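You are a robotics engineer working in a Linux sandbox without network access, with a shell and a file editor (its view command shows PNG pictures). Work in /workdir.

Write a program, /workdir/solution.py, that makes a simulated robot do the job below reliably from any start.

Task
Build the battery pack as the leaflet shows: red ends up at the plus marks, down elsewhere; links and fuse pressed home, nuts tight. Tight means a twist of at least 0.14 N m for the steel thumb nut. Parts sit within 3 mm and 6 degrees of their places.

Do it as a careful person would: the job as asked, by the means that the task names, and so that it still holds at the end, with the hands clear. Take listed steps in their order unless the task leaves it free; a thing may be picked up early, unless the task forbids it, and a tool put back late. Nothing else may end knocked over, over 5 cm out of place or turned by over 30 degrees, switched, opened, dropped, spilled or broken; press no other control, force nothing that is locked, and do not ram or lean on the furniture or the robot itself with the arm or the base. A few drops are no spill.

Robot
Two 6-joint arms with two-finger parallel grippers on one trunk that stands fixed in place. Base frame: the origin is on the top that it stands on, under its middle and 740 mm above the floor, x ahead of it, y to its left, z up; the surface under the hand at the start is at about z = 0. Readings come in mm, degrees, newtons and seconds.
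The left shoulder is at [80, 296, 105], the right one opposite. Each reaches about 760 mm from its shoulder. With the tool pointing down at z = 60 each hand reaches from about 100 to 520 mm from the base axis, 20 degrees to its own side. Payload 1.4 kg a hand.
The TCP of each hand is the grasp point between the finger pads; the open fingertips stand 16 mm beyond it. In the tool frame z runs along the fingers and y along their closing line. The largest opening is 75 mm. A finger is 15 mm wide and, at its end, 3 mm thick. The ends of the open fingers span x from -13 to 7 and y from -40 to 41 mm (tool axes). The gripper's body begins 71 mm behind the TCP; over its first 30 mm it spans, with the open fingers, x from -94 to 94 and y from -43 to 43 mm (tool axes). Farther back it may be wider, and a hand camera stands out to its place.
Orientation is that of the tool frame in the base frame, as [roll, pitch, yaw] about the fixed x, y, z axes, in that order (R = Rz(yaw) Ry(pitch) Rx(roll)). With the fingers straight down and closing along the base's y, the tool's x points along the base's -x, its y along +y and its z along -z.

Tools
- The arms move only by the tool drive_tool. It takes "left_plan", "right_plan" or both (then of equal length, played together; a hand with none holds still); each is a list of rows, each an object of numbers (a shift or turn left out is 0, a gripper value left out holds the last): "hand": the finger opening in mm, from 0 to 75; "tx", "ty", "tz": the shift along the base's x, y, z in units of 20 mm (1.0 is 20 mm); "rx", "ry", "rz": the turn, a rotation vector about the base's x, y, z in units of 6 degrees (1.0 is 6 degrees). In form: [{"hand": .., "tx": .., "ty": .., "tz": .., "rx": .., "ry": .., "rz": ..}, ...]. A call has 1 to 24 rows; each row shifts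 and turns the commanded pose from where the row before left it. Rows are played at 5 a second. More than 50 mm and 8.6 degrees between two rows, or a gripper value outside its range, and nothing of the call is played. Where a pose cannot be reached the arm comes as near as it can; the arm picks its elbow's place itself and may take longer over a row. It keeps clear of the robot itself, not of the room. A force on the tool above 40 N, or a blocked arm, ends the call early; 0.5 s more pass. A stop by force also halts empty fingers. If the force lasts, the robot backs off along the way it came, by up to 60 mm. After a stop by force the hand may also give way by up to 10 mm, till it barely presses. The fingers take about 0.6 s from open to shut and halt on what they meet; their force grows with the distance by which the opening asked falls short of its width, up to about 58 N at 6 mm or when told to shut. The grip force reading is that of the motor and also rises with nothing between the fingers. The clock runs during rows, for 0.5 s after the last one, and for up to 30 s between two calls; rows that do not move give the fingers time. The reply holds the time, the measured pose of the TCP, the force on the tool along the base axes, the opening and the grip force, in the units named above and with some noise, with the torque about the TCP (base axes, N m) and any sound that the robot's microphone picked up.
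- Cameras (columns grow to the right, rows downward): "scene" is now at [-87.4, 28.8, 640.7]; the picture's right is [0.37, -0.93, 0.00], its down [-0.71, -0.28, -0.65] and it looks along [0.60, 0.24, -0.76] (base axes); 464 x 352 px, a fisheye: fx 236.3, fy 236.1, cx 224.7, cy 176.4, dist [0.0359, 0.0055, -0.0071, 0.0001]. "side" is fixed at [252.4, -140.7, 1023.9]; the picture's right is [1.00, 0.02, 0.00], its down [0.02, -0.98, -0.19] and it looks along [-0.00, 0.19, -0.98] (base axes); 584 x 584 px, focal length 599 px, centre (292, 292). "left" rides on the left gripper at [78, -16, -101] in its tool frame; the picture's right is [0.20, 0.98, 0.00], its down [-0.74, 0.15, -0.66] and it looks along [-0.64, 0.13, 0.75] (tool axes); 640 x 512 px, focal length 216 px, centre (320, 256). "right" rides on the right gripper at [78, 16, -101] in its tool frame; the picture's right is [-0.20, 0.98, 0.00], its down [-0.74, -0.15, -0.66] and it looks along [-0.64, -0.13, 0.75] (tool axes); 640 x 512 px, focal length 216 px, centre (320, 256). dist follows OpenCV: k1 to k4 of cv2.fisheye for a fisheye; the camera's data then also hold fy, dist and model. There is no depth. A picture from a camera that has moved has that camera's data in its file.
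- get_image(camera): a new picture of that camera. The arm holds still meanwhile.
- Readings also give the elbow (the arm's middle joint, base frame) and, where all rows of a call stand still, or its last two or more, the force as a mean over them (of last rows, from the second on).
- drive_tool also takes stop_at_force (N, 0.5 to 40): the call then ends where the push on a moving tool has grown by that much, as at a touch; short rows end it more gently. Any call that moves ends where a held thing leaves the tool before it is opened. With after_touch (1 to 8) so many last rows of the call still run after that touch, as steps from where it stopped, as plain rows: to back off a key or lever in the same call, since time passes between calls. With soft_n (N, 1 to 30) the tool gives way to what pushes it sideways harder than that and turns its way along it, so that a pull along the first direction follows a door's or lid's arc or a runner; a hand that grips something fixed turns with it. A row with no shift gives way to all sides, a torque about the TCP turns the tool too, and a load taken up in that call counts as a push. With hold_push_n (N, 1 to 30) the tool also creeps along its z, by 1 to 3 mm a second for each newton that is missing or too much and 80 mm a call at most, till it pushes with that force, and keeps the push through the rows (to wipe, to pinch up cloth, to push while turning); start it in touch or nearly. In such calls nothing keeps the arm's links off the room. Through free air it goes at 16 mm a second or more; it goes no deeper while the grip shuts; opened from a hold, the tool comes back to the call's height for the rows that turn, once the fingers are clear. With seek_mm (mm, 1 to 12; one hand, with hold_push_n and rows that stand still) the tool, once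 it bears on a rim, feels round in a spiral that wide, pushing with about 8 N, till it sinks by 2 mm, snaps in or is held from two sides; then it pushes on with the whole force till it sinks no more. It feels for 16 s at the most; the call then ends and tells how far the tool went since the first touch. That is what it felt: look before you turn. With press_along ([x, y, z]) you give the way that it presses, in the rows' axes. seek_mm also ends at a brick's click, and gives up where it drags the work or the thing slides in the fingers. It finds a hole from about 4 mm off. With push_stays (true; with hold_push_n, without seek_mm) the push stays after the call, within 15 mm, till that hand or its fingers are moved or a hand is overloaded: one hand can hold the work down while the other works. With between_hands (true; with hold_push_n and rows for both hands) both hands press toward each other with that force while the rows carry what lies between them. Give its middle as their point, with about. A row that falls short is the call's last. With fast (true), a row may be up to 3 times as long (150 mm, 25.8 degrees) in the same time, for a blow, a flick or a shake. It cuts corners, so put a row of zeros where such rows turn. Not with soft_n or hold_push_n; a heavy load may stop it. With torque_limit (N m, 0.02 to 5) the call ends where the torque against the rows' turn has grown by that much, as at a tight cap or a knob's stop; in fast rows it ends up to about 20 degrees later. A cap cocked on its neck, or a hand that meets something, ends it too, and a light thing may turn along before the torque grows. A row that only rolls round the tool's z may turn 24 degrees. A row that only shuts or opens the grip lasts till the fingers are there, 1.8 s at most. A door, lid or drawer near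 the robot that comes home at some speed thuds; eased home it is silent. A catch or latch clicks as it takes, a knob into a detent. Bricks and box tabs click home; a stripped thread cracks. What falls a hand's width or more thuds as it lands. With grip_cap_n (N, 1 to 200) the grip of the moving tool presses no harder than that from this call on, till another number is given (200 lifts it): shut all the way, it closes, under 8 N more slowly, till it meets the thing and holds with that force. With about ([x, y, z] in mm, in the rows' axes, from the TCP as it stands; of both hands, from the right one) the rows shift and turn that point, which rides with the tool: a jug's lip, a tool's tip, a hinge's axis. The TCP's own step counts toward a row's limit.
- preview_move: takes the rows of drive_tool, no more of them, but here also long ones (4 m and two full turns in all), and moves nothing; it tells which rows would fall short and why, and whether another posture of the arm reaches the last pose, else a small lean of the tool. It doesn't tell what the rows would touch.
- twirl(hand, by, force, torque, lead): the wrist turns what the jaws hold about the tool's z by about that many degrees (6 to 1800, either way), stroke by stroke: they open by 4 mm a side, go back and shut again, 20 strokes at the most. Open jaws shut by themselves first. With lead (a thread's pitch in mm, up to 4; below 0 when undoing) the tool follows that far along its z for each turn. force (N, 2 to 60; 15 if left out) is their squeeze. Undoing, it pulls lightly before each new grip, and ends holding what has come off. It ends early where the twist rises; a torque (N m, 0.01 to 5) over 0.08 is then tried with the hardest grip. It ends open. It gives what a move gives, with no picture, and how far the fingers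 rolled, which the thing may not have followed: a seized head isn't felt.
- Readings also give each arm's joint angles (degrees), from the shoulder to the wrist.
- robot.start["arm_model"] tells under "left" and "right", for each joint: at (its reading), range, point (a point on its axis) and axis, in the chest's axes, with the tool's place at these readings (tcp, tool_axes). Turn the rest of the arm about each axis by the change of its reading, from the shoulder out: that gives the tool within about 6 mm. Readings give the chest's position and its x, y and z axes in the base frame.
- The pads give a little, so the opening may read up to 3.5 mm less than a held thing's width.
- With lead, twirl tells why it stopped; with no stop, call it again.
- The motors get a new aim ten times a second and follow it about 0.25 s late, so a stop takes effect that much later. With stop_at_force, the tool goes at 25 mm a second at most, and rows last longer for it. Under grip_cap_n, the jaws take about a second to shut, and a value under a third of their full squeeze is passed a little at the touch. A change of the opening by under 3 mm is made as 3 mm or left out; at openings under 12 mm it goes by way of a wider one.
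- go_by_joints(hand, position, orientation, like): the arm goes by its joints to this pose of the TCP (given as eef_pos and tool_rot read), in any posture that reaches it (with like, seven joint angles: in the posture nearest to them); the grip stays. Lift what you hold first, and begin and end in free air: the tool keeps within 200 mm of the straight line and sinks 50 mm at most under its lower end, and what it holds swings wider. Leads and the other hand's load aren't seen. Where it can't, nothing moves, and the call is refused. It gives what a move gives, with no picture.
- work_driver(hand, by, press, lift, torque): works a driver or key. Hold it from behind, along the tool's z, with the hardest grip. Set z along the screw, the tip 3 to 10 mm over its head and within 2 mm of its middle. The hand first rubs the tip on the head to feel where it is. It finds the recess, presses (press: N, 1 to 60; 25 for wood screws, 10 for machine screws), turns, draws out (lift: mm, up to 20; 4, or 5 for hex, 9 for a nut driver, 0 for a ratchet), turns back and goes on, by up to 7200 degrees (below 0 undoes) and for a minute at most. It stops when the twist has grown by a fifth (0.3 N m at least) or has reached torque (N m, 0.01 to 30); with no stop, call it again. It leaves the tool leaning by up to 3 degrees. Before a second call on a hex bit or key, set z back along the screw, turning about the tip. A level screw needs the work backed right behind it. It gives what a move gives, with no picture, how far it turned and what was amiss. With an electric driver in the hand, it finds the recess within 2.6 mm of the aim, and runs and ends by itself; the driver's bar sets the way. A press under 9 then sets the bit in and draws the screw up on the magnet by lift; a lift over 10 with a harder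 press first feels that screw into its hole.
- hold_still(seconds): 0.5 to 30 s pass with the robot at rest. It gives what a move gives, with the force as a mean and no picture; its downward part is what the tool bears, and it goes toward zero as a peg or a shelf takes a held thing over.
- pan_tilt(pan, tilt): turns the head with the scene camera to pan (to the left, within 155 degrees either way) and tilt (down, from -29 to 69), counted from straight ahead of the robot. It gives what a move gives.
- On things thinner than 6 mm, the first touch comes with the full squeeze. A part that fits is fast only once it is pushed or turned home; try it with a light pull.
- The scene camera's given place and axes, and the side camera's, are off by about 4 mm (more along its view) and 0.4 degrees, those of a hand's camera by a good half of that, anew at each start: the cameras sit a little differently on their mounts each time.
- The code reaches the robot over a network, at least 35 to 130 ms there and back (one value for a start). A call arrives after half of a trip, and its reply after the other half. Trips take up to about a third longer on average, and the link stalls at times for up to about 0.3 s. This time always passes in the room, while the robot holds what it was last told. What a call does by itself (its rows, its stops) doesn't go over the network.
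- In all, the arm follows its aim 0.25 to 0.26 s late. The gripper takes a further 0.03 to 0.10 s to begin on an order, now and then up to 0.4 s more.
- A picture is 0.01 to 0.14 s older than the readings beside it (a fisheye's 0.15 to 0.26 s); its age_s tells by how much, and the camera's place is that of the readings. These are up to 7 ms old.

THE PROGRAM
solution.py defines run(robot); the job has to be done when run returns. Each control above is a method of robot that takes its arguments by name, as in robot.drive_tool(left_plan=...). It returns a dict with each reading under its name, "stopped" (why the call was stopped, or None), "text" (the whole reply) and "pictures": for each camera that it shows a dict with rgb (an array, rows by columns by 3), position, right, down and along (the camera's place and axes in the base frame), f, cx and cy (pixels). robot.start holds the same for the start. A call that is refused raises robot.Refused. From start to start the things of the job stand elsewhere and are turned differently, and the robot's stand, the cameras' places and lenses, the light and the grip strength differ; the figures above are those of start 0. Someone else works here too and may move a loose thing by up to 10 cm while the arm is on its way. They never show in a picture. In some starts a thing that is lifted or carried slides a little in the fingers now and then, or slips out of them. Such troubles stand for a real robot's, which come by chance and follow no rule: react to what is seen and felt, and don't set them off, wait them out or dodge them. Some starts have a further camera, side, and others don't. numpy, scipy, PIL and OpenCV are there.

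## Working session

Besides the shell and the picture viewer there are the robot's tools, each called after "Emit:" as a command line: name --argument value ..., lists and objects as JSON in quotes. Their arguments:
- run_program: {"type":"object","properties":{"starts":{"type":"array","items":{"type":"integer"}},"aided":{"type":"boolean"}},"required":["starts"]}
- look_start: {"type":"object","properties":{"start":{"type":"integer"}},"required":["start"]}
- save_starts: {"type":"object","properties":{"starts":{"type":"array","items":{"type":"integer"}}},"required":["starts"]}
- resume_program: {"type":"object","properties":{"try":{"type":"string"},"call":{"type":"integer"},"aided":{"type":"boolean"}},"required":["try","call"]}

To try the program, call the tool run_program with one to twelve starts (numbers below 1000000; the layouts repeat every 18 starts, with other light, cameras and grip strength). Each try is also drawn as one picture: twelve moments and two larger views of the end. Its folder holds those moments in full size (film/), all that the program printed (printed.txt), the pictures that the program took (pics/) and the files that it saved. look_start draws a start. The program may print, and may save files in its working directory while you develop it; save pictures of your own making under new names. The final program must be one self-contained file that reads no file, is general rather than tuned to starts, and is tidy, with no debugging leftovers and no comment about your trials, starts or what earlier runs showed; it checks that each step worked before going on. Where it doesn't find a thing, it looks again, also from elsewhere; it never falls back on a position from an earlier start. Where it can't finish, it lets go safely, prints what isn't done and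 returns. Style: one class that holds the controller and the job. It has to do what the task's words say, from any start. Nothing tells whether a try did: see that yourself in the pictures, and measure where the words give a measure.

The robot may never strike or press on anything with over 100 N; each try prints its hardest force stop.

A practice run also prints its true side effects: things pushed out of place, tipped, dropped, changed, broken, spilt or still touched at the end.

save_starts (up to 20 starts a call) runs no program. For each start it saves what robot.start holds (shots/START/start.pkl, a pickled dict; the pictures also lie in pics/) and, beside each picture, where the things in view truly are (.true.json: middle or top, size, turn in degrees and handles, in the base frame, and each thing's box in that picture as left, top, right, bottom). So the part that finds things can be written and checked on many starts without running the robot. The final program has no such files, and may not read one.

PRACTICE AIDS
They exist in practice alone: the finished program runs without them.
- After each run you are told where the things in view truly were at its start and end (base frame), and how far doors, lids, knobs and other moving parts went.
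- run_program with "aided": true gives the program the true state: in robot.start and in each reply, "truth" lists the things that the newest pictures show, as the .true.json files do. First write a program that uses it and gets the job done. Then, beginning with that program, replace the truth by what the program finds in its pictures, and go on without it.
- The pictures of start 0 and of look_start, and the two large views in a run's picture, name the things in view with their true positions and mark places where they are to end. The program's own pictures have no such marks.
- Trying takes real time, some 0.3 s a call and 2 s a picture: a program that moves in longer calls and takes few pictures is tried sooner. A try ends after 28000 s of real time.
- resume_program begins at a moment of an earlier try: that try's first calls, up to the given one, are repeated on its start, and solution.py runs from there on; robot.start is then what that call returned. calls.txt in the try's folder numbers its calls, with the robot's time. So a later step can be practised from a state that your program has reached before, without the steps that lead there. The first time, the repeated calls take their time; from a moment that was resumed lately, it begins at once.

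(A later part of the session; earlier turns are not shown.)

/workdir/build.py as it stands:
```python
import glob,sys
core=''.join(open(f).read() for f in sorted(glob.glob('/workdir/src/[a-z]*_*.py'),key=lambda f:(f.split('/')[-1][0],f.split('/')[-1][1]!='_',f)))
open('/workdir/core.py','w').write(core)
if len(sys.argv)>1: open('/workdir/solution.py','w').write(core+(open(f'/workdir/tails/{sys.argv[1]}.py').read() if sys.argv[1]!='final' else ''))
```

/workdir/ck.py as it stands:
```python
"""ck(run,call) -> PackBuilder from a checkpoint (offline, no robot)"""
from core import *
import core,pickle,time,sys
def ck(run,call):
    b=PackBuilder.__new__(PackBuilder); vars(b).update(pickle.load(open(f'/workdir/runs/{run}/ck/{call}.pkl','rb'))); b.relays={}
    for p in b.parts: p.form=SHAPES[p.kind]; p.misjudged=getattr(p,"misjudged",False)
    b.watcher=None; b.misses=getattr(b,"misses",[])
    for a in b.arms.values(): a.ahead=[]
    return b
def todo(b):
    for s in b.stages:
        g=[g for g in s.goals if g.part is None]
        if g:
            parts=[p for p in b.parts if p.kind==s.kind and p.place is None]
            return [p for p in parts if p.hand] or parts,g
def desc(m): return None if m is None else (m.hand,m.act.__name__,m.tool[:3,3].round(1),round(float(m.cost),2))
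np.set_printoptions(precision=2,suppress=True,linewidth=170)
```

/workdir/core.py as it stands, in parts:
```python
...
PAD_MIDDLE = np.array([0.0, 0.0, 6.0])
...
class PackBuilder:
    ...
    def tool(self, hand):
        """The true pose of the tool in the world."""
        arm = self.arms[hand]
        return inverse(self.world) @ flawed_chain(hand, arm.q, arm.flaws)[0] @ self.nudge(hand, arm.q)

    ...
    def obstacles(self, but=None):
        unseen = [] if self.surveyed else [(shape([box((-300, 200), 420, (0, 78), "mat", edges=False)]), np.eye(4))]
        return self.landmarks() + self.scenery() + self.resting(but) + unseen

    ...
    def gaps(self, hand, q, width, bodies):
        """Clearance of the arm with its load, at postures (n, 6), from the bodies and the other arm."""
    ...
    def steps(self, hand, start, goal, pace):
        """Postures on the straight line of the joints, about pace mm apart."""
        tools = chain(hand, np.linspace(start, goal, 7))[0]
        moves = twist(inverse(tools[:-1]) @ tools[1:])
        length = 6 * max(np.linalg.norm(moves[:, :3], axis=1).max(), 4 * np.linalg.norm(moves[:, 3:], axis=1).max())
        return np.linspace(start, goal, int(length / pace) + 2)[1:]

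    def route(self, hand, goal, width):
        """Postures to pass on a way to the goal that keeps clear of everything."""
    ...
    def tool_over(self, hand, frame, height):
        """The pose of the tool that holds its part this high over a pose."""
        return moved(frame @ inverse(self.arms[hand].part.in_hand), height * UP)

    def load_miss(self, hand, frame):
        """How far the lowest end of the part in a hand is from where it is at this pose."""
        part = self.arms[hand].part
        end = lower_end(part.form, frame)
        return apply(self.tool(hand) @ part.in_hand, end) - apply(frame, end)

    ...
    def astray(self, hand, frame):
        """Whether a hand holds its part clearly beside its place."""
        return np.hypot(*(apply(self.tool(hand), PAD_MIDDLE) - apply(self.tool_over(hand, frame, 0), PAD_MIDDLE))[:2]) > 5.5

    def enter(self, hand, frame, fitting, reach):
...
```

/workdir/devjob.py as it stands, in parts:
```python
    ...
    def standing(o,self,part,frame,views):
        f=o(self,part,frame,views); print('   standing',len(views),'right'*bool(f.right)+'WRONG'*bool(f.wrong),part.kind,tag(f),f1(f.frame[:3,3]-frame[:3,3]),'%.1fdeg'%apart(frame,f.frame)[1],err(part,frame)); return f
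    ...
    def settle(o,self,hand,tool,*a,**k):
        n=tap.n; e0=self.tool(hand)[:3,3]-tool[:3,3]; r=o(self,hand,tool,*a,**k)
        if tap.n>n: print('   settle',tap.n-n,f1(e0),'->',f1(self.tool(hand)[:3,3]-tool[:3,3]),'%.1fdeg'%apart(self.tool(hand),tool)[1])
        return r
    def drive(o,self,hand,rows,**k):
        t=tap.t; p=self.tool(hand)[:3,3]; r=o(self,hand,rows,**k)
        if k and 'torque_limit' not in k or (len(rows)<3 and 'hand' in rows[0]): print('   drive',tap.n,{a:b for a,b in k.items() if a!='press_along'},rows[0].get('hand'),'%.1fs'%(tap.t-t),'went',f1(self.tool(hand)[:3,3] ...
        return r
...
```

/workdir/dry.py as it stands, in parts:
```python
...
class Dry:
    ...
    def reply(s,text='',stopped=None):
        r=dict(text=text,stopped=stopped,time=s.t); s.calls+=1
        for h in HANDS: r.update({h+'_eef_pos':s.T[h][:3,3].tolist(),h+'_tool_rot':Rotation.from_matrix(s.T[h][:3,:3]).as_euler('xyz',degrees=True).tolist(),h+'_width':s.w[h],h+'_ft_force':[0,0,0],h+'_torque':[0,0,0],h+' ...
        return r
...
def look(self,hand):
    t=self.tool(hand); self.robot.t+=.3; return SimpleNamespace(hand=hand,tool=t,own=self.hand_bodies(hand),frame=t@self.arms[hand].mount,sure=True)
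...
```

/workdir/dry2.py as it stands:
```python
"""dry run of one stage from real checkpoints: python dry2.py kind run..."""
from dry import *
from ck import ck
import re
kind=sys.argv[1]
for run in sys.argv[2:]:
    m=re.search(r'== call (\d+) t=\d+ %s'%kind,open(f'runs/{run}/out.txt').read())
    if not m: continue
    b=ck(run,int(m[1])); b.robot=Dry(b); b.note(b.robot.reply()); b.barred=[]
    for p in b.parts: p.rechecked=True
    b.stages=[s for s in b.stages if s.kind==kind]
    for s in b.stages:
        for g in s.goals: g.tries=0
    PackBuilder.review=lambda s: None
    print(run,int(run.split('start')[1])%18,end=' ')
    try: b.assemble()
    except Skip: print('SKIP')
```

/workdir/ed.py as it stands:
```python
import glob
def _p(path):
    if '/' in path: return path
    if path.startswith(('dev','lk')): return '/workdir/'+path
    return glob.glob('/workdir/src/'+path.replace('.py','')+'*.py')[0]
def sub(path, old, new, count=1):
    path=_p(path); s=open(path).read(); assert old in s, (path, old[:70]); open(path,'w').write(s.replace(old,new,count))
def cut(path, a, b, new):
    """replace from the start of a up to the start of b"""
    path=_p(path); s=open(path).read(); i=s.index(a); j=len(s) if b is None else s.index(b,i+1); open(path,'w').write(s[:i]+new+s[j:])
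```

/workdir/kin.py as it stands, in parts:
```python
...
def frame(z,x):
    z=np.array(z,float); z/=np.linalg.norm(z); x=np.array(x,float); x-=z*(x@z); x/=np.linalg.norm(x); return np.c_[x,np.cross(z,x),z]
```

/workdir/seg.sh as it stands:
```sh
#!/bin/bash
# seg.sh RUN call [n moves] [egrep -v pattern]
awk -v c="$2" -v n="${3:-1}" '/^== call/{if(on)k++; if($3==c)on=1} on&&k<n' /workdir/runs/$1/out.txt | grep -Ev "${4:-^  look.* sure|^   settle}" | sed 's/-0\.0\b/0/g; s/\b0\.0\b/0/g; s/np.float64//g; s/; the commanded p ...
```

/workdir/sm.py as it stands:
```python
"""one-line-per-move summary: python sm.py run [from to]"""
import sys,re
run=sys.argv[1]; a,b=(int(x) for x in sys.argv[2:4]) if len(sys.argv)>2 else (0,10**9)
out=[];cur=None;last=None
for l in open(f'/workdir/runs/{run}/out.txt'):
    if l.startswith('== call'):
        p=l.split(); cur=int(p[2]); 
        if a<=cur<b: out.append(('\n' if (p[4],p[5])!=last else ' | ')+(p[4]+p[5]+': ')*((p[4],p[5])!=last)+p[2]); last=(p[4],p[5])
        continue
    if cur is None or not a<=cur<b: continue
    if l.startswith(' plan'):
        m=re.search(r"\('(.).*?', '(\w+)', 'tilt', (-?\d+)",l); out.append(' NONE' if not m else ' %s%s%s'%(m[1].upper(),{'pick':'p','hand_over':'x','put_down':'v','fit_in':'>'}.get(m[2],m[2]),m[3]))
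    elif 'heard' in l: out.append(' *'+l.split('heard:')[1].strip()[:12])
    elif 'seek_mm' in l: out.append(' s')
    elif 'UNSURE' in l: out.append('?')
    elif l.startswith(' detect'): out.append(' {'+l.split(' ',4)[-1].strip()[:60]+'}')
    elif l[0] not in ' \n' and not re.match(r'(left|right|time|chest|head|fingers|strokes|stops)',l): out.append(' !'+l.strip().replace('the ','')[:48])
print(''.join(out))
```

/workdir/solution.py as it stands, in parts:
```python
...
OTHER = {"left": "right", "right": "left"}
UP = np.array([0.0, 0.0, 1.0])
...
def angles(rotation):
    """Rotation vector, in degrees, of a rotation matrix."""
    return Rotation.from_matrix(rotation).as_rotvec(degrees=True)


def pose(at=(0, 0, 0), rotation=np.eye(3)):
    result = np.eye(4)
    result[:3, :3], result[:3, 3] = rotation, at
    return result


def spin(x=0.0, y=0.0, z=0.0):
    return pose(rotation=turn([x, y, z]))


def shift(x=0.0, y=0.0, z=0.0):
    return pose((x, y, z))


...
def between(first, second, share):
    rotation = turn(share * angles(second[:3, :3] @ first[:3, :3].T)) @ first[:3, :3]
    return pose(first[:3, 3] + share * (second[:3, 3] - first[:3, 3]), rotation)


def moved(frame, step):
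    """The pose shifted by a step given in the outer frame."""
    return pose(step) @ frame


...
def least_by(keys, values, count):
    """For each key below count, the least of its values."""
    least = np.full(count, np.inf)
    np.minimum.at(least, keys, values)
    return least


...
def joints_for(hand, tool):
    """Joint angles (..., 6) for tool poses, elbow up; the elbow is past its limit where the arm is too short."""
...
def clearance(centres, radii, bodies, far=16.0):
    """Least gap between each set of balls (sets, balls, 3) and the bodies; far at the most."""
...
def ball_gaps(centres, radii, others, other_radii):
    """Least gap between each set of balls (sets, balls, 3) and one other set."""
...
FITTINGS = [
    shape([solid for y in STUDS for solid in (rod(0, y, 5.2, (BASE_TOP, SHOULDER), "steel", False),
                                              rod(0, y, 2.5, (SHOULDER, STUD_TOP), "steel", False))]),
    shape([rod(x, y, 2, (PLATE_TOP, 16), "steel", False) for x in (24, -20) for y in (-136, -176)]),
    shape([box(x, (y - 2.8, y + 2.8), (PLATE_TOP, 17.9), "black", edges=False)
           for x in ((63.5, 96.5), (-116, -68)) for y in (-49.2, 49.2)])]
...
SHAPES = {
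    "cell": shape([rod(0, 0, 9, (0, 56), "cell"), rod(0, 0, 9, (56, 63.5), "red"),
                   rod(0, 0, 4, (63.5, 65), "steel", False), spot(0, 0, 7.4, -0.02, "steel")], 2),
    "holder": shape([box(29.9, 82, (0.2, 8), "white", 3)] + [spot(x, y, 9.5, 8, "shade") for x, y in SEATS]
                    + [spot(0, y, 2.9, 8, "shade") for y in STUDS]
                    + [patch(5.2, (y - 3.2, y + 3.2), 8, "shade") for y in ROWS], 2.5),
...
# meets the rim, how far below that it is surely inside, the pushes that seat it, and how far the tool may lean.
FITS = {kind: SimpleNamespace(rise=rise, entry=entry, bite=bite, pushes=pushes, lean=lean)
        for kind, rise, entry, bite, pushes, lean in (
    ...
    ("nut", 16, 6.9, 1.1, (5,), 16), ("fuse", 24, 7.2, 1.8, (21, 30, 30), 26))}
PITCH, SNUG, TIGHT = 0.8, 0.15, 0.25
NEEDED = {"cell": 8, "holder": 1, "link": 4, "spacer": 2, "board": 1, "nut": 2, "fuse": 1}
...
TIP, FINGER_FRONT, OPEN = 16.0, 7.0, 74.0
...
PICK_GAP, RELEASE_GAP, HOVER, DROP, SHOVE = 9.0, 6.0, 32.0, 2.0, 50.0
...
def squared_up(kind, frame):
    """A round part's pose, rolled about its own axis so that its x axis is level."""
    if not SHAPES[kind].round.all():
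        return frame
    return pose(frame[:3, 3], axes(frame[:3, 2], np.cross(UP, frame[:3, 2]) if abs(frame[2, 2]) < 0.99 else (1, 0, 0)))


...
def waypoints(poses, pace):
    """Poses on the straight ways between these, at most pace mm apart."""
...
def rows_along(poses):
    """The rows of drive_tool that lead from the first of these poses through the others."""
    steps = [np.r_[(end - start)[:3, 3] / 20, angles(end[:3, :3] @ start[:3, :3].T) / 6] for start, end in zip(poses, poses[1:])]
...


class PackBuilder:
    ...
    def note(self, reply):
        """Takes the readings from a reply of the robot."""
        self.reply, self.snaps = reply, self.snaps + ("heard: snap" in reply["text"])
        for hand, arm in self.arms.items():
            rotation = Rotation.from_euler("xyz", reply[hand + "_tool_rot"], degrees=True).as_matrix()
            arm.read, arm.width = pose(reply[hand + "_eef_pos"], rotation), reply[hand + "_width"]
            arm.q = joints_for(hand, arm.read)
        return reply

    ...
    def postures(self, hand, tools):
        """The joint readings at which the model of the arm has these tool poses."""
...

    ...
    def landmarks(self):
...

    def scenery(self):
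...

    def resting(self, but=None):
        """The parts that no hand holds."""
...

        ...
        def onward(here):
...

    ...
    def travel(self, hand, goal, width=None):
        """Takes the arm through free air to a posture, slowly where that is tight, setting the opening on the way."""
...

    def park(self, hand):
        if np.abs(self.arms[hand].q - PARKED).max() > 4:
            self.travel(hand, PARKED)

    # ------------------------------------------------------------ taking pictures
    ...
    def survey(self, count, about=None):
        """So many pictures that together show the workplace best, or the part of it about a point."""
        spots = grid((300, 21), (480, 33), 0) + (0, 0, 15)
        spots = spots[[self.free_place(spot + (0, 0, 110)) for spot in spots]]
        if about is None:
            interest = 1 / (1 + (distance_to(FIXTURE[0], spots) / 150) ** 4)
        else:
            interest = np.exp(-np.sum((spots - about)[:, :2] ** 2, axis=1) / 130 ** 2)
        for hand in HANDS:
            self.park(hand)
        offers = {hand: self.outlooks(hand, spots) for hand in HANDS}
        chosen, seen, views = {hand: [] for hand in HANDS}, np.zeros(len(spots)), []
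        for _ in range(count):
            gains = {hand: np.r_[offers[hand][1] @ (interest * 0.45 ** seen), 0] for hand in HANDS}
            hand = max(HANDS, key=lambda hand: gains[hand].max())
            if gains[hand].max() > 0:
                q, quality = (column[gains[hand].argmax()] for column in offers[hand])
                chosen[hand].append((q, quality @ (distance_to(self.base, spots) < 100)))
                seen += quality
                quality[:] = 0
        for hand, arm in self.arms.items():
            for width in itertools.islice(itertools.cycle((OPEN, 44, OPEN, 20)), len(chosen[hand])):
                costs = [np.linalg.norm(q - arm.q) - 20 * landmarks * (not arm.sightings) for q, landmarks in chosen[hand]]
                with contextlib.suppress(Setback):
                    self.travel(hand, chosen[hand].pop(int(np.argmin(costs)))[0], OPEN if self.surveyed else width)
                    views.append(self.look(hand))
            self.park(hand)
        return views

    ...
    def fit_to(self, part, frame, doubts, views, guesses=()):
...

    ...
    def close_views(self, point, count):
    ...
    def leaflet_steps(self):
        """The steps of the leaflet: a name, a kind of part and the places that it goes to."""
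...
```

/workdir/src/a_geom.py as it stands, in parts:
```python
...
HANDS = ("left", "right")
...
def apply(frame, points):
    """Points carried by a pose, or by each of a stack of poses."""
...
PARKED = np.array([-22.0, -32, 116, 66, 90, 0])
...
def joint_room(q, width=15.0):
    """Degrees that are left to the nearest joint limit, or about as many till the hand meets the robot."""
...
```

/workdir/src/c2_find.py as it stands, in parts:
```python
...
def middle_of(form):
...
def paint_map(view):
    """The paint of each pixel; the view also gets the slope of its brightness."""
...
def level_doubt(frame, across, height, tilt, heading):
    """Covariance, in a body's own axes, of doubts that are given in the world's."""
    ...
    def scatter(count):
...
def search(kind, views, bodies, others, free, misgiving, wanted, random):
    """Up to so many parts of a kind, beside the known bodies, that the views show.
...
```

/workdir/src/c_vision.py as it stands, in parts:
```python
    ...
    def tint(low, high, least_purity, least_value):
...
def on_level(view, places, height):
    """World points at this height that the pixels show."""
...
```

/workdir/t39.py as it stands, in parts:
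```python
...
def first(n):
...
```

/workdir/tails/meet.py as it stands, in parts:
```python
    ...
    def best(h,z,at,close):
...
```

```bash
cd /workdir && W=135 ./seg.sh 031_start109 215 1 '^  look.* sure|^   settle' | head -52; W=150 ./seg.sh 031_start123 278 3 XXX | head -12
```

```text
== call 215 t=366 cell 4 cpu 80 MB 331
plan 0.5s ('right', 'fit_in', 'tilt', 35, '[-26.4 -50.4 77.4]', 'cost 0.3', False)
load e0.86/93 o0.71 slip [0 0 0 0 0 0] w17.1 at [-17.7 -41.6 155.2] z [-0.4 0.1] yaw -135.2 ERR [0.1 0.5 -0.3]
load e0.84/92 o0.76 slip [0 0 0 0 0 0] w17.1 at [-17.6 -42.5 95.1] z [0.3 -0.1] yaw -134.8 ERR [-0.4 0.5 -0.4]
load e0.87/92 o0.76 slip [0 0 0 0 0 0] w17.1 at [-17.8 -42.5 94.7] z [0.2 0] yaw -134.8 ERR [0.3 0.5 0.3]
load e0.86/92 o0.76 slip [0 0 0 0 0 0] w17.1 at [-18.2 -40.7 94.7] z [-0.2 0] yaw -135.0 ERR [-0.3 0.3 0.2]
load e0.86/101 o0.76 slip [0 0 0 0 0 0] w17.1 at [-18.2 -41.7 94.8] z [0 0.1] yaw -134.9 ERR [-0.1 0.4 0.3]
load e0.88/89 o0.70 slip [0 0 0 0 0 0] w17.1 at [-18.4 -42.1 88.5] z [0 0] yaw -134.9 ERR [0.6 -0.1 0]
load e0.81/74 o0.42 slip [0 0 0 0 0 0] w17.1 at [-18.4 -42.1 84.2] z [0 0] yaw -134.9 ERR [-0.4 -0.1 -0.3]
drive 244 {'hold_push_n': 12} None 2.8s went [5.2 5.2 -4.0] F [-2.8 -3.5 13.4] w17.1 g58
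drive 245 {'hold_push_n': 3} None 1.4s went [0.4 0.1 1.2] F [-1.0 -0.7 3.4] w17.1 g58
load e0.77/63 o0.56 FAR slip [0.7 0 -3.6 0 8.1 0] w17.1 at [-13.7 -37.3 83.5] z [-4.4 -4.3] yaw -135.0 ERR [-1.2 -0.8 1.2]
drive 247 {'hold_push_n': 20} None 2.9s went [-0.1 0.4 -5.7] F [-8.1 -8.2 24.6] w17.1 g58
drive 248 {'hold_push_n': 3} None 1.4s went [0.9 0.4 5.3] F [-0.4 0.6 4.0] w17.1 g59
load e0.71/58 o0.50 slip [0 -0.1 0 0.1 0.1 0] w17.1 at [-12.6 -36.5 83.2] z [-4.2 -4.0] yaw -135.2 ERR [0 0.3 -0.1]
load e0.72/89 o0.71 slip [0 0 0 0 0.1 0] w17.1 at [-18.8 -42.5 155.4] z [-0.4 -0.5] yaw -135.2 ERR [-1.0 0.2 0.9]
load2 e0.66/188 o0.72 slip [0.1 0 0.8 0 -0.3 0] w17.1 at [-18.5 -42.2 154.8] z [-0.1 -0.3] yaw -135.2 ERR [-0.6 0.6 0.3]
load2 e0.64/106 o0.71 slip [0 -0.1 0 0.1 0 0] w17.1 at [-18.7 -40.8 94.4] z [0.2 0.1] yaw -134.7 ERR [0.4 0.2 -0.1]
load2 e0.66/119 o0.69 slip [0 0 0 0 0 0] w17.1 at [-18.8 -42.1 93.6] z [0.2 0] yaw -134.8 ERR [0.3 -0.2 0.1]
load2 e0.69/110 o0.70 slip [0 0 0 0 0 0] w17.1 at [-17.7 -42.3 94.3] z [0.1 0.1] yaw -135.0 ERR [0.3 -0.2 -0.2]
load2 e0.85/95 o0.62 FAR slip [-2.0 0 1.7 0 3.5 0] w17.1 at [-15.2 -39.7 88.9] z [-2.5 -2.5] yaw -135.0 ERR [0.4 0.9 -0.5]
load2 e0.78/79 o0.34 slip [0 0 0 0 0 0] w17.1 at [-17.8 -42.3 83.1] z [-0.2 -0.1] yaw -135.0 ERR [1.0 0.6 -0.4]
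drive 275 {'hold_push_n': 12} None 3.3s went [6.2 5.6 -3.5] F [-5.3 -4.2 13.5] w17.1 g58
drive 276 {'hold_push_n': 3} None 1.4s went [-0.1 0.4 1.0] F [-0.1 1.4 4.0] w17.1 g58
load2 e0.85/78 o0.50 FAR slip [-1.1 0 -2.0 0 11.2 0] w17.1 at [-10.5 -34.8 82.6] z [-6.9 -6.8] yaw -135.1 ERR [0.6 0.3 -0.4]
load e0.92/85 o0.69 slip [0 0 0 0 0 0] w17.1 at [-17.9 -42.5 153.6] z [-0.6 -0.3] yaw -135.2 ERR [0.7 1.3 0.2]
load2 e0.83/172 o0.64 slip [0.2 0 -0.6 0 0.3 0] w17.1 at [-18.3 -42.9 153.7] z [-0.8 -0.5] yaw -135.2 ERR [0.2 0.8 0.2]
load2 e0.84/130 o0.65 slip [0 0 0 0 0 0] w17.1 at [-18.0 -42.3 93.9] z [-0.2 0.1] yaw -135.2 ERR [-0.1 -0.3 0.5]
load2 e0.74/115 o0.59 slip [0 0 0 0 0 0] w17.1 at [-17.7 -41.2 90.9] z [0.5 0.5] yaw -134.7 ERR [0.6 1.0 0.4]
[296 drive_tool] the right tool went since the first touch: [4.8, 4.8, -9.6]
[296 drive_tool] stopped in row 2 (right hand): it sank and bears again, or is held from two sides
drive 296 {'hold_push_n': 12, 'seek_mm': 5} None 5.7s went [4.0 5.4 -9.3] F [-2.7 -4.7 3.0] w17.1 g58
drive 297 {'hold_push_n': 3} None 1.4s went [0.6 0.7 0.3] F [1.1 2.5 0.1] w17.1 g59
load2 e0.40/70 o0.36 FAR slip [-2.0 0 0.1 0 3.4 0] w17.1 at [-8.2 -32.4 87.2] z [0.4 -0.2] yaw -134.9 ERR [5.0 4.5 0.7]
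Trying anew: the cell does not go into its place.
== call 278 t=434 cell 3 cpu 129 MB 331
plan 1.4s ('right', 'pick', 'tilt', 20, '[126.3 -39.0 58.8]', 'cost 4.4', 'w18')
Trying anew: no clear way for the left hand.
== call 278 t=434 cell 3 cpu 143 MB 331
plan 0.6s ('right', 'pick', 'tilt', 20, '[127.0 -39.8 58.8]', 'cost 4.4', 'w18')
Trying anew: no clear way for the left hand.
== call 278 t=434 cell 3 cpu 157 MB 331
plan 0.6s ('right', 'pick', 'tilt', 20, '[126.0 -38.0 37.8]', 'cost 4.5', 'w18')
look 100 r sure 0.73/86 [1.1 1.2 -0.1 0 0.1 0] tcp [124.2 -36.6 72.1]
sight cell OK e0.81/119 o0.84 moved [-0.1 0.1 0] 0.0deg ERR [0 0.1 -0.4]
settle 1 [-1.7 1.3 2.3] -> [-1.3 -1.1 -2.8] 0.5deg
settle 1 [-1.3 -1.1 15.2] -> [0.5 -0.5 0.3] 0.3deg
```

```bash
cd /workdir && cat > /tmp/x.py <<'E'
import sys; sys.path.insert(0,'/workdir')
from ed import *
sub('e4_','''        return np.hypot(*(apply(self.tool(hand), PAD_MIDDLE) - apply(self.tool_over(hand, frame, 0), PAD_MIDDLE))[:2]) > 5.5
''','''        pads = apply(self.tool(hand), PAD_MIDDLE) - apply(self.tool_over(hand, frame, 0), PAD_MIDDLE)
        return min(np.hypot(*miss[:2]) for miss in (pads, self.load_miss(hand, frame))) > 5.5
''')
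E
python /tmp/x.py; python build.py mix; python sm.py 031_start123 | sed -n 4,6p | cut -c1-200; grep -n -A24 "^def cheapest" src/a_geom.py; cat > /tmp/a.py <<'E'
import sys; sys.path.insert(0,'/workdir')
from ck import *
b=ck('031_start123',278)
for h in HANDS: a=b.arms[h]; print(h,a.q,b.tool(h)[:3,3],b.tool(h)[:3,2],a.width,b.gaps(h,a.q[None],a.width,b.obstacles()),b.gaps(h,a.q[None],a.width,[]),joint_room(a.q[None],a.width))
h='left'; a=b.arms[h]; q=b.steps(h,a.q,PARKED,25); print(PARKED,b.gaps(h,q,a.width,b.obstacles()),b.gaps(h,q,a.width,[]),joint_room(q,a.width))
for i in range(3):
    t=time.time()
    try: print(len(b.route(h,PARKED,a.width)),time.time()-t)
    except Setback as e: print(e,time.time()-t)
E
python /tmp/a.py
```

```text
cell2: 124 Lp20 | 146 L>20 s
cell1: 176 Lp20 | 188 L>20
cell4: 209 Lp-10 | 222 Lx98 | 236 R>20
118:def cheapest(start, onward, patience):
119-    """Best-first search that tests a step only when its turn has come.
120-
121-    onward(state) yields (cost, least cost still to come, key, test); the test returns the next
122-    state or None. A state with the key None is a goal. The result is (cost, states) or None.
123-    """
124-    heap, reached, order = [(0.0, 0, 0.0, "start", lambda: start, [])], set(), itertools.count(1)
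125-    while heap and patience > 0:
126-        _, _, spent, key, test, trail = heapq.heappop(heap)
127-        if key in reached:
128-            continue
129-        patience -= 1
130-        state = test()
131-        if state is None:
132-            continue
133-        if key is None:
134-            return spent, trail[1:] + [state]
135-        reached.add(key)
136-        for cost, rest, step_key, step_test in onward(state):
137-            heapq.heappush(heap, (spent + cost + rest, next(order), spent + cost, step_key, step_test, trail + [state]))
138-    return None
139-
140-
141-# ---------------------------------------------------------------- arm kinematics
142-
left [ 85.07  28.08 106.98  42.78 155.4  -73.91] [-74.39 -68.53  91.25] [ 0.89  0.09 -0.44] 73.8 [16.] [16.] [10.6]
right [ 47.02  19.55  85.05  56.8   75.4  -40.25] [-16.43 -42.95 102.99] [ 0.    0.34 -0.94] 23.9 [4.66] [16.] [30.2]
[-22. -32. 116.  66.  90.   0.] [ 16.     5.58 -14.79 -20.42 -21.92 -32.91 -28.45 -29.71 -50.28 -55.76 -34.29 -33.71 -25.24 -11.46   8.34  16.    16.    16.    16.    16.    16.    15.62  10.88  15.52
  16.    16.    16.    16.    16.    16.  ] [ 16.     5.58 -14.79 -20.42 -21.92 -32.91 -28.45 -29.71 -50.28 -55.76 -34.29 -33.71 -25.24 -11.46   8.34  16.    16.    16.    16.    16.    16.    16.    16.    16.
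  16.    16.    16.    16.    16.    16.  ] [12.78 14.96 17.14 19.32 21.5  23.68 25.86 28.04 30.22 32.4  34.58 34.93 34.16 33.39 32.61 31.84 31.06 30.29 29.52 28.74 27.97 27.19 26.42 25.64 24.87 24.1  23.32 22.55
 21.77 21.  ]
3 3.876753091812134
no clear way for the left hand 11.017412185668945
no clear way for the left hand 11.53441858291626
```

```bash
cd /workdir && cat > /tmp/x.py <<'E'
import sys; sys.path.insert(0,'/workdir')
from ed import *
sub('e1_','''    def park(self, hand):
        if np.abs(self.arms[hand].q - PARKED).max() > 4:
            self.travel(hand, PARKED)
''','''    def park(self, hand, alone=False):
        """Takes an arm out of the way. If it cannot get there and need not move alone, the other arm goes first."""
        try:
            if np.abs(self.arms[hand].q - PARKED).max() > 4:
                self.travel(hand, PARKED)
        except Setback as trouble:
            if alone or isinstance(trouble, Lost):
                raise
            self.park(OTHER[hand], alone=True)
            self.park(hand, alone=True)
''')
sub('e4_','''        with contextlib.suppress(Setback):
            self.park(OTHER[hand])
        rolls =''','''        with contextlib.suppress(Setback):
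            self.park(OTHER[hand], alone=True)
        rolls =''')
E
python /tmp/x.py; python build.py final
awk 'length>120' solution.py | wc -l; awk 'length>130' solution.py | wc -l; python -m pyflakes solution.py 2>&1 | head -3; cat > /tmp/u.py <<'E'
import ast,re,collections
s=open('/workdir/solution.py').read(); t=ast.parse(s)
names=[n.name for n in ast.walk(t) if isinstance(n,(ast.FunctionDef,ast.ClassDef))]
for n in t.body:
    if isinstance(n,ast.Assign): names+=[x.id for tt in n.targets for x in ast.walk(tt) if isinstance(x,ast.Name)]
    if isinstance(n,(ast.Import,ast.ImportFrom)): names+=[a.asname or a.name for a in n.names]
use=collections.Counter([x.id for x in ast.walk(t) if isinstance(x,ast.Name) and isinstance(x.ctx,ast.Load)]+[x.attr for x in ast.walk(t) if isinstance(x,ast.Attribute) and isinstance(x.ctx,ast.Load)])
print('unused',[n for n in names if not use[n]])
kw={k.arg for c in ast.walk(t) if isinstance(c,ast.Call) and getattr(c.func,'id','')=='SimpleNamespace' for k in c.keywords}|{x.attr for x in ast.walk(t) if isinstance(x,ast.Attribute) and isinstance(x.ctx,ast.Store)}
ua=collections.Counter(x.attr for x in ast.walk(t) if isinstance(x,ast.Attribute) and isinstance(x.ctx,ast.Load))
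print('fields',[k for k in kw if k and not ua[k]])
for f in ast.walk(t):
    if isinstance(f,ast.FunctionDef):
        st={x.id for x in ast.walk(f) if isinstance(x,ast.Name) and isinstance(x.ctx,ast.Store)}|{a.arg for a in f.args.args}
        ld={x.id for x in ast.walk(f) if isinstance(x,ast.Name) and isinstance(x.ctx,ast.Load)}
        if st-ld-{'_','self'}: print(f.name,st-ld-{'_','self'})
E
python /tmp/u.py; sed -n 1,30p solution.py; grep -n "\.score" solution.py | wc -l
```

```text
54
11
python3.13: No module named pyflakes
unused []
fields ['reply']
"""Builds the battery pack of the leaflet with two arms and their hand cameras.

Lengths are in mm and angles in degrees; a pose is a 4 x 4 matrix. The "world" frame has
its origin on the table under the middle of the pack's base, with y along the pack.
"""
import contextlib
import functools
import heapq
import itertools
from types import SimpleNamespace

import cv2
import numpy as np
from scipy.spatial.transform import Rotation

HANDS = ("left", "right")
OTHER = {"left": "right", "right": "left"}
UP = np.array([0.0, 0.0, 1.0])


# ---------------------------------------------------------------- poses

def turn(vector):
    """Rotation matrix of a rotation vector in degrees."""
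    return cv2.Rodrigues(np.radians(np.asarray(vector, float)))[0]


def angles(rotation):
    """Rotation vector, in degrees, of a rotation matrix."""
    return Rotation.from_matrix(rotation).as_rotvec(degrees=True)
8
```

```bash
cd /workdir && for f in src/*.py; do awk -v f=$(basename $f | cut -c1-3) 'length>120{print f":"NR":"$0}' $f; done
```

```text
b2_:22:    shape([box((-129.6, 109.4), 269.5, (6.9, 9.9), "plate", 6), box((-129, 109), 269, (0, 7), "shade", edges=False)], 5),
b2_:62:    ("link", 28, 7.5, 1.8, (21, 30, 30), 26), ("spacer", 32, 22.5, 1.8, (5, 12), 26), ("board", 24, 8.5, 1.8, (6, 12), 36),
b2_:104:    balls += [(-44, 0, z, 36) for z in (-115, -145, -175)] + [(x, (x + 44) / 8 * MIRROR[hand], -120, 13) for x in (0, 20, 40, 60)]
b2_:105:    balls += [(-90, y, -57, 6.5) for y in np.linspace(-1, 1, 9) * max(42, width / 2 + 16)] + [(86, y * MIRROR[hand], -112, 20) for y in (5, 27)]
c2_:84:        off = (np.abs(on_level(view, places, height) - middle_of(plate)) - (plate.most - plate.least) / 2)[..., :2].max(2)
c2_:137:        votes += weight * np.where(depth > 0, 1 + 0.08 * np.minimum(depth, 6), np.where(proof.explained[row, column], 0, -0.7))
c2_:142:        if votes[k, best[k]] > 0.15 and all(np.linalg.norm(point - other) > 0.45 * most for other in found) and free(point):
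c2_:184:    return [moved(frame, (0, 0, level - lowest)) for level in sorted(LEVELS, key=lambda level: abs(level - lowest))[:count]]
c2_:193:        frames = np.array([low for frame in frames if np.abs(frame[2, :3]).max() > 0.99 for low in set_down(form, frame, 2)])
c2_:241:        low, high = np.maximum(at.min(0) - margin, 0), np.minimum(at.max(0) + margin, np.array(view.image.shape[1::-1]) - 1)
c2_:250:            own, shown = (which == 0) & (due == paint), np.isin(seen, [CODE["plate"], CODE["white"]] if steel else paint)
c2_:335:        fit.good = fit.count >= 12 + 18 * (handicap > 0.08) and fit.score > 0.15 and fit.merit > max(0.37, 3.5 * handicap)
c2_:418:        seen = paint_map(view)[tuple(np.where(shown[..., None], np.round(at), 0).astype(int)[..., ::-1].transpose(2, 0, 1))]
c2_:423:    merit = [(paper * (np.abs(y - middle) < 210) * (x > foot - slope * (y - middle))).sum() for foot, slope, middle in tries]
c_v:17:    rules = {"black": (value < 0.19) & (purity * value < 0.03 + 0.2 * value) | (value < 0.15) & (hue > 175), "red": tint(-15, 14, 0.35, 0.24),
c_v:19:             "fuse": tint(209, 240, 0.69, 0.4) | tint(214, 240, 0.45, 0.58) | tint(215, 245, 0.72, 0.12), "cell": tint(185, 203.5, 0.56, 0.24),
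c_v:263:    for steps, blur in ((grid((120, 21), (270, 46), 0, 0, 0, (8, 5)), 2.5), (grid((10, 7), (10, 7), 0, 0, 0, (3, 7)), 1.5)):
d_g:34:    turns = [spin(z=angle) for angle in range(0, 360, 15 if SHAPES[kind].round.all() else 180 + 180 * (kind == "board"))]
d_g:56:    return SimpleNamespace(tool=tool, approach=approach, width=width, cost=cost + 0.5 / share + np.hypot(off[3], off[5]) / 10,
d_g:105:        gaps[live] = np.minimum(gaps[live], clearance(apply(tools[live], centres - back * UP), radii + 4 * (radii > 12), other, 6.0))
e1_:29:    steps = [np.r_[(end - start)[:3, 3] / 20, angles(end[:3, :3] @ start[:3, :3].T) / 6] for start, end in zip(poses, poses[1:])]
e1_:160:                self.drive(hand, rows_along(waypoints([some[-1], between(some[-1], arm.read, min(1 - 20 / lag, 80 / lag))], 45)))
e1_:200:                PARKED, middle - (0, 20, 10, 0, 0, 0) + scatter[:60], start + scatter[60:80] / 2, goal + scatter[80:] / 2])
e2_:55:        cost = np.linalg.norm(q - arm.q, axis=1) / 60 + np.abs(q[:, 5]) / 60 + np.abs(q[:, 4] - 90) / 50 - 2 * ways[:, 2]
e2_:74:            goal = self.viewpoint(hand, np.array(point, float), distance + extra, unlike, width or self.arms[hand].width)
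e2_:129:                costs = [np.linalg.norm(q - arm.q) - 20 * landmarks * (not arm.sightings) for q, landmarks in chosen[hand]]
e2_:164:                bodies = self.landmarks()[:1] + self.landmarks()[2:] + [(form, np.eye(4)) for form in FITTINGS] + self.resting()
e2_:167:                    SimpleNamespace(kind=kind, form=SHAPES[kind], frame=fit.frame, flat=fit.flat, doubtful=fit.misgiving > 0.1,
e2_:168:                                    score=fit.merit, rechecked=rechecked, hand=None, place=None, regrips=0, slid=False, misjudged=False)
e2_:169:                    for fit in search(kind, views, bodies, others, self.free_place, self.misgiving, missing, self.random)]
e3_:7:        rooms = [joint_room(joints_for(hand, self.world @ batch)) for batch in np.array_split(flat, len(flat) // 10000 + 1)]
e3_:47:                    least[live] = np.min([least[live], clearance(centres, radii, bodies, 6.0), floor + 9 * (floor > 0.3)], axis=0)
e3_:66:            ways = [way for k, way in enumerate(ranked) if sum(each.number == way.number for each in ranked[:k]) < 5][:30] or ways
e3_:76:            room = joint_room(self.postures(hand, found.tool[own, None] @ [spin(z=roll) for roll in range(-120, 61, 30)]))
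e3_:103:        cost = at[:, 2] / 150 + 30 / (distance_to(self.base, at * (1, 1, 0)) + 30) + np.array([each[0] for each in options])[option]
e3_:110:            sets = [self.balls(hand, self.postures(hand, poses[k] @ [np.eye(4), shift(z=-HOVER)]), OPEN) for hand, poses in pairs.items()]
e3_:111:            apart_gaps = [ball_gaps(own[:, sizes > 12], sizes[sizes > 12], theirs[0, their_sizes > 12], their_sizes[their_sizes > 12])
e3_:197:        spots = spots[clearance(spots[:, None], np.array([reach]), self.landmarks() + self.scenery()[1:] + self.resting()) > 0]
e3_:222:            starts = [self.open_stances(part, squared_up(kind, part.frame)[None], own, PICK_GAP, HOVER) for part in parts]
e3_:228:                leaving.append(least_by(relays.place, relays.cost + onward[-1][relays.hold], len(tested))[spots.falls] + tolls)
e3_:230:            totals = [start.cost + (np.array(leaving)[:, start.place] if held else np.array(onward)[:, start.hold]) for start in starts]
e3_:241:                hold = relays.hold[np.argmin(np.where(relays.place == stops[-1], relays.cost + onward[n][relays.hold], np.inf))]
e3_:243:                return SimpleNamespace(act=self.put_down if held else self.pick, part=parts[best], hand=HANDS[start.hand[k]],
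e4_:9:        """The fit of a part that should stand at a pose in the pack; it also tells whether it does, or clearly does not.
e4_:15:        found = self.fit_to(part, frame, [level_doubt(frame, 0.5, 1, 1, 1), level_doubt(frame, 0.6, 5, 3, 2)], views, raised)
e4_:26:        doubts = [doubt(slack / 2, slack / 3) if part.hand else level_doubt(frame, slack, *level, 2 * slack) for slack in (1.5, 5)]
e4_:107:        """Moves the tool straight away, as much of this distance as the arm reaches; returns whether its load held it back."""
e4_:128:                if self.settle(hand, moved(tool, distance * way), *((1.2, 3.0 if way is UP else 1.2) if distance else (0.7, 0.7))):
e4_:168:        """Takes a loaded hand to a tool pose. If its part is to go down to a pose from there, it is watched as needed."""
e4_:209:        """Brings the part in a hand this high over a pose and this near across; returns whether nothing hindered that."""
e4_:338:            found = self.standing(part, frame, self.close_views(apply(frame, middle_of(part.form)), 3) or [self.look(hand)])
e5_:31:                                goals=[SimpleNamespace(frame=frame, part=None, done=False, tries=0) for frame in frames])
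e5_:40:        strays = [part for part in parts if distance_to(self.base, part.frame[None, :3, 3] * (1, 1, 0) + 20 * UP)[0] < 5]
e5_:103:        undone = [stage.name for stage in self.stages or self.leaflet_steps() if not all(goal.done for goal in stage.goals)]
```

```bash
cd /workdir && mkdir -p old/src035 && cp src/*.py old/src035/ && cat > /tmp/x.py <<'E'
import sys; sys.path.insert(0,'/workdir')
from ed import *
import glob
def brk(f,after,col=None,opener=None):
    """break the line after this text; align with the innermost open bracket"""
    p=glob.glob('/workdir/src/'+f+'*')[0]; s=open(p).read(); assert s.count(after+' ')==1,(f,after,s.count(after+' '))
    i=s.index(after+' ')+len(after); d=0; j=i
    while True:
        j-=1
        if s[j] in ')]}': d+=1
        if s[j] in '([{':
            if d==0: break
            d-=1
    c=j-s.rfind('\n',0,j) if col is None else col
    open(p,'w').write(s[:i]+'\n'+' '*c+s[i+1:])
brk('b2_','269.5, (6.9, 9.9), "plate", 6),')
cut('b2_','FITS = {kind:','PITCH, SNUG','''FITS = {"cell": SimpleNamespace(rise=72, entry=9.8, bite=1.8, pushes=(12, 20, 28), lean=36),
        "holder": SimpleNamespace(rise=40, entry=30.5, bite=1.8, pushes=(10, 18, 26), lean=36),
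        "link": SimpleNamespace(rise=28, entry=7.5, bite=1.8, pushes=(21, 30, 30), lean=26),
        "spacer": SimpleNamespace(rise=32, entry=22.5, bite=1.8, pushes=(5, 12), lean=26),
        "board": SimpleNamespace(rise=24, entry=8.5, bite=1.8, pushes=(6, 12), lean=36),
        "nut": SimpleNamespace(rise=16, entry=6.9, bite=1.1, pushes=(5,), lean=16),
        "fuse": SimpleNamespace(rise=24, entry=7.2, bite=1.8, pushes=(21, 30, 30), lean=26)}
''')
sub('b2_','for z in (-115, -145, -175)] + [','for z in (-115, -145, -175)]\n    balls += [')
sub('b2_','max(42, width / 2 + 16)] + [','max(42, width / 2 + 16)]\n    balls += [')
brk('c2_','off = (np.abs(on_level(view, places, height) - middle_of(plate))')
brk('c2_','1 + 0.08 * np.minimum(depth, 6),')
sub('c2_','        if votes[k, best[k]] > 0.15 and all(np.linalg.norm(point - other) > 0.45 * most for other in found) and free(point):','        new = all(np.linalg.norm(point - other) > 0.45 * most for other in found)\n        if votes[k, best[k]] > 0.15 and new and free(point):')
brk('c2_','return [moved(frame, (0, 0, level - lowest))')
brk('c2_','if np.abs(frame[2, :3]).max() > 0.99')
sub('c2_','low, high = np.maximum(at.min(0) - margin, 0), np.minimum(','low = np.maximum(at.min(0) - margin, 0)\n        high = np.minimum(')
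sub('c2_','own, shown = (which == 0) & (due == paint), np.isin','own = (which == 0) & (due == paint)\n            shown = np.isin')
sub('c2_','fit.good = fit.count >= 12 + 18 * (handicap > 0.08) and fit.score > 0.15 and fit.merit > max(0.37, 3.5 * handicap)','fit.good = (fit.count >= 12 + 18 * (handicap > 0.08) and fit.score > 0.15\n                    and fit.merit > max(0.37, 3.5 * handicap))')
sub('c2_','seen = paint_map(view)[tuple(np.where(shown[..., None], np.round(at), 0).astype(int)[..., ::-1].transpose(2, 0, 1))]','column, row = np.where(shown[..., None], np.round(at), 0).astype(int).transpose(2, 0, 1)\n        seen = paint_map(view)[row, column]')
brk('c2_','(x > foot - slope * (y - middle))).sum()')
brk('c_v','(value < 0.15) & (hue > 175),'); brk('c_v','tint(215, 245, 0.72, 0.12),'); brk('c_v','0, 0, 0, (8, 5)), 2.5),')
sub('d_g','''    turns = [spin(z=angle) for angle in range(0, 360, 15 if SHAPES[kind].round.all() else 180 + 180 * (kind == "board"))]''','''    step = 15 if SHAPES[kind].round.all() else 360 if kind == "board" else 180
    turns = [spin(z=angle) for angle in range(0, 360, step)]''')
sub('d_g','''    return SimpleNamespace(tool=tool, approach=approach, width=width, cost=cost + 0.5 / share + np.hypot(off[3], off[5]) / 10,
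''','''    cost += 0.5 / share + np.hypot(off[3], off[5]) / 10
    return SimpleNamespace(tool=tool, approach=approach, width=width, cost=cost,
''')
sub('d_g','gaps[live] = np.minimum(gaps[live], clearance(apply(tools[live], centres - back * UP), radii + 4 * (radii > 12), other, 6.0))','centres = apply(tools[live], centres - back * UP)\n        gaps[live] = np.minimum(gaps[live], clearance(centres, radii + 4 * (radii > 12), other, 6.0))')
brk('e1_','angles(end[:3, :3] @ start[:3, :3].T) / 6]')
sub('e1_','self.drive(hand, rows_along(waypoints([some[-1], between(some[-1], arm.read, min(1 - 20 / lag, 80 / lag))], 45)))','eased = between(some[-1], arm.read, min(1 - 20 / lag, 80 / lag))\n                self.drive(hand, rows_along(waypoints([some[-1], eased], 45)))')
brk('e1_','middle - (0, 20, 10, 0, 0, 0) + scatter[:60],',16)
sub('e2_','+ np.abs(q[:, 4] - 90) / 50 - 2 * ways[:, 2]','+ np.abs(q[:, 4] - 90) / 50\n        cost -= 2 * ways[:, 2]')
brk('e2_','np.array(point, float), distance + extra, unlike,')
brk('e2_','20 * landmarks * (not arm.sightings)')
cut('e2_','''                bodies = self.landmarks()[:1] + self''','''                    for fit in search(kind, views''','''                bodies = self.landmarks()[:1] + self.landmarks()[2:] + [(form, np.eye(4)) for form in FITTINGS]
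                others = self.landmarks() + self.scenery() + self.resting()
                fits = search(kind, views, bodies + self.resting(), others, self.free_place, self.misgiving,
                              missing, self.random)
                self.parts += [SimpleNamespace(kind=kind, form=SHAPES[kind], frame=fit.frame, flat=fit.flat,
                                               doubtful=fit.misgiving > 0.1, rechecked=rechecked, hand=None,
                                               place=None, regrips=0, slid=False, misjudged=False) for fit in fits]
''')
sub('e2_','                    for fit in search(kind, views, bodies, others, self.free_place, self.misgiving, missing, self.random)]\n','')
sub('e3_','''        rooms = [joint_room(joints_for(hand, self.world @ batch)) for batch in np.array_split(flat, len(flat) // 10000 + 1)]''','''        batches = np.array_split(flat, len(flat) // 10000 + 1)
        rooms = [joint_room(joints_for(hand, self.world @ batch)) for batch in batches]''')
sub('e3_','least[live] = np.min([least[live], clearance(centres, radii, bodies, 6.0), floor + 9 * (floor > 0.3)], axis=0)','around = clearance(centres, radii, bodies, 6.0)\n                    least[live] = np.min([least[live], around, floor + 9 * (floor > 0.3)], axis=0)')
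brk('e3_','ways = [way for k, way in enumerate(ranked)')
sub('e3_','room = joint_room(self.postures(hand, found.tool[own, None] @ [spin(z=roll) for roll in range(-120, 61, 30)]))','rolled = found.tool[own, None] @ [spin(z=roll) for roll in range(-120, 61, 30)]\n            room = joint_room(self.postures(hand, rolled))')
sub('e3_','(1, 1, 0)) + 30) + np.array([each[0] for each in options])[option]','(1, 1, 0)) + 30)\n        cost += np.array([each[0] for each in options])[option]')
brk('e3_','[np.eye(4), shift(z=-HOVER)]), OPEN)')
sub('e3_','''            apart_gaps = [ball_gaps(own[:, sizes > 12], sizes[sizes > 12], theirs[0, their_sizes > 12], their_sizes[their_sizes > 12])
                          for (own, sizes), (theirs, their_sizes) in (sets, sets[::-1])]''','''            bulks = [(centres[:, radii > 12], radii[radii > 12]) for centres, radii in sets]
            apart_gaps = [ball_gaps(*own, centres[0], radii) for own, (centres, radii) in (bulks, bulks[::-1])]''')
sub('e3_','spots = spots[clearance(spots[:, None], np.array([reach]), self.landmarks() + self.scenery()[1:] + self.resting()) > 0]','bodies = self.landmarks() + self.scenery()[1:] + self.resting()\n        spots = spots[clearance(spots[:, None], np.array([reach]), bodies) > 0]')
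brk('e3_','squared_up(kind, part.frame)[None], own, PICK_GAP, HOVER)')
sub('e3_','leaving.append(least_by(relays.place, relays.cost + onward[-1][relays.hold], len(tested))[spots.falls] + tolls)','lying = least_by(relays.place, relays.cost + onward[-1][relays.hold], len(tested))\n                leaving.append(lying[spots.falls] + tolls)')
brk('e3_','if held else np.array(onward)[:, start.hold])')
sub('e3_','hold = relays.hold[np.argmin(np.where(relays.place == stops[-1], relays.cost + onward[n][relays.hold], np.inf))]','from_there = np.where(relays.place == stops[-1], relays.cost + onward[n][relays.hold], np.inf)\n                hold = relays.hold[from_there.argmin()]')
sub('e3_','''part=parts[best], hand=HANDS[start.hand[k]],
                                       tool=start.tool[k], grip=own[start.way[k]], cost=totals[best].min(),
                                       rest=spots''','''part=parts[best],
                                       hand=HANDS[start.hand[k]], tool=start.tool[k], grip=own[start.way[k]],
                                       cost=totals[best].min(), rest=spots''')
sub('e4_','in the pack; it also tells whether it does, or clearly does not.','in the pack, with whether it does or clearly does not.')
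sub('e4_','found = self.fit_to(part, frame, [level_doubt(frame, 0.5, 1, 1, 1), level_doubt(frame, 0.6, 5, 3, 2)], views, raised)','doubts = [level_doubt(frame, 0.5, 1, 1, 1), level_doubt(frame, 0.6, 5, 3, 2)]\n        found = self.fit_to(part, frame, doubts, views, raised)')
brk('e4_','level_doubt(frame, slack, *level, 2 * slack)')
sub('e4_','Moves the tool straight away, as much of this distance as the arm reaches; returns whether its load held it back.','Moves the tool straight away, by less if the arm does not reach; returns whether its load held it back.')
sub('e4_','                if self.settle(hand, moved(tool, distance * way), *((1.2, 3.0 if way is UP else 1.2) if distance else (0.7, 0.7))):','                across, along = (1.2, 3.0 if way is UP else 1.2) if distance else (0.7, 0.7)\n                if self.settle(hand, moved(tool, distance * way), across, along):')
sub('e4_','Takes a loaded hand to a tool pose. If its part is to go down to a pose from there, it is watched as needed.','Takes a loaded hand to a tool pose; a part that is to go down to a pose from there is watched as needed.')
sub('e4_','Brings the part in a hand this high over a pose and this near across; returns whether nothing hindered that.','Brings the part in a hand this high over a pose and this near across; returns whether the way was free.')
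sub('e4_','found = self.standing(part, frame, self.close_views(apply(frame, middle_of(part.form)), 3) or [self.look(hand)])','views = self.close_views(apply(frame, middle_of(part.form)), 3)\n            found = self.standing(part, frame, views or [self.look(hand)])')
brk('e5_','part=None, done=False, tries=0)')
brk('e5_','strays = [part for part in parts')
brk('e5_','for stage in self.stages or self.leaflet_steps()')
sub('e1_','self.reply, self.snaps = reply, self.snaps + ("heard: snap" in reply["text"])','self.snaps += "heard: snap" in reply["text"]')
E
python /tmp/x.py && python build.py final && awk 'length>120' solution.py; python /tmp/u.py; grep -n -E "\.reply|\.score" devjob.py dry.py dry2.py sm.py | cut -c1-200; sed -n 14,26p src/c_vision.py; sed -n '/^def leaflet_in/,$p' src/c2_find.py
```

```text
unused []
fields []
devjob.py:34:        f=reg(*a); st['reg']=(f.score,f.count); return f
devjob.py:46:        f=rf(*a); st['al']=f; st['ov']=2*f.merit-f.score; return f
devjob.py:56:    tag=lambda f: 'e%.2f/%d o%.2f%s%s'%(f.score,f.count,st['ov'],' FAR'*bool(f.far),' BAD'*(not f.good))
devjob.py:70:                self.note(tap.drive_tool(**{hand+'_plan':[{'rz':-.4},{},{}]})); print('   ramp',k,self.reply[hand+'_torque'],self.reply[hand+'_ft_force'],self.reply[hand+'_tool_rot'][2])
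devjob.py:74:        if k: print('   roll',len(rolls) and (rolls[0],rolls[-1]),k,'by %.0f'%G['angles'](self.tool(hand)[:3,:3]@R[:3,:3].T)[2],self.reply[hand+'_torque'],r)
devjob.py:82:        if k and 'torque_limit' not in k or (len(rows)<3 and 'hand' in rows[0]): print('   drive',tap.n,{a:b for a,b in k.items() if a!='press_along'},rows[0].get('hand'),'%.1fs'%(tap.t-t
devjob.py:86:        print(' detect %d views %.0fs'%(len(views),time.process_time()-t),' '.join('%s%s%.2f%s'%(p.kind[:2],f1(p.frame[:3,3].round()).replace('.0',''),p.score,'' if p.flat else 't') for p
dry.py:24:        return s.reply(text,stop)
dry.py:25:    def twirl(s,**k): return s.reply('','tight')
dry.py:47:    b.note(b.robot.reply()); stages=b.leaflet_steps()
dry2.py:9:    b=ck(run,int(m[1])); b.robot=Dry(b); b.note(b.robot.reply()); b.barred=[]
    def tint(low, high, least_purity, least_value):
        return ((hue - low) % 360 < high - low) & (purity > least_purity) & (value > least_value)

    rules = {"black": (value < 0.19) & (purity * value < 0.03 + 0.2 * value) | (value < 0.15) & (hue > 175),
             "red": tint(-15, 14, 0.35, 0.24),
             "orange": tint(14, 37, 0.42, 0.26), "yellow": tint(37, 70, 0.5, 0.25), "green": tint(110, 175, 0.4, 0.12),
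             "fuse": tint(209, 240, 0.69, 0.4) | tint(214, 240, 0.45, 0.58) | tint(215, 245, 0.72, 0.12),
             "cell": tint(185, 203.5, 0.56, 0.24),
             "mat": tint(180, 240, 0.27, 0), "white": (purity < 0.27) & (value > 0.71), "plate": purity < 0.27}
    return np.select(list(rules.values()), [CODE[name] for name in rules], -1).astype(np.int8).reshape(64, 64, 64)


COLOUR_TABLE = colour_table()
def leaflet_in(views):
    """The pose of the leaflet's stand, from the line where its paper meets the mat; None if unseen."""
    x, y = np.meshgrid(np.arange(136.0, 216, 2), np.arange(-300.0, 301, 10))
    points, paper = np.stack([x, y, 0 * x], -1), np.zeros(x.shape)
    for view in views:
        at = pixels(view, points)
        shown = in_picture(view, at)
        column, row = np.where(shown[..., None], np.round(at), 0).astype(int).transpose(2, 0, 1)
        seen = paint_map(view)[row, column]
        paper += shown * (np.isin(seen, [CODE["white"], CODE["plate"]]) * 1.0 - (seen == CODE["mat"]))
    paper = np.clip(paper, -2, 2)
    tries = [(foot, slope, middle) for foot in range(142, 205, 2) for slope in np.linspace(-0.12, 0.12, 17)
             for middle in range(-80, 81, 10)]
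    merit = [(paper * (np.abs(y - middle) < 210) * (x > foot - slope * (y - middle))).sum()
             for foot, slope, middle in tries]
    foot, slope, middle = tries[int(np.argmax(merit))]
    return shift(foot - 1, middle) @ spin(z=np.degrees(slope)) @ spin(y=14) if max(merit) > 300 else None
```

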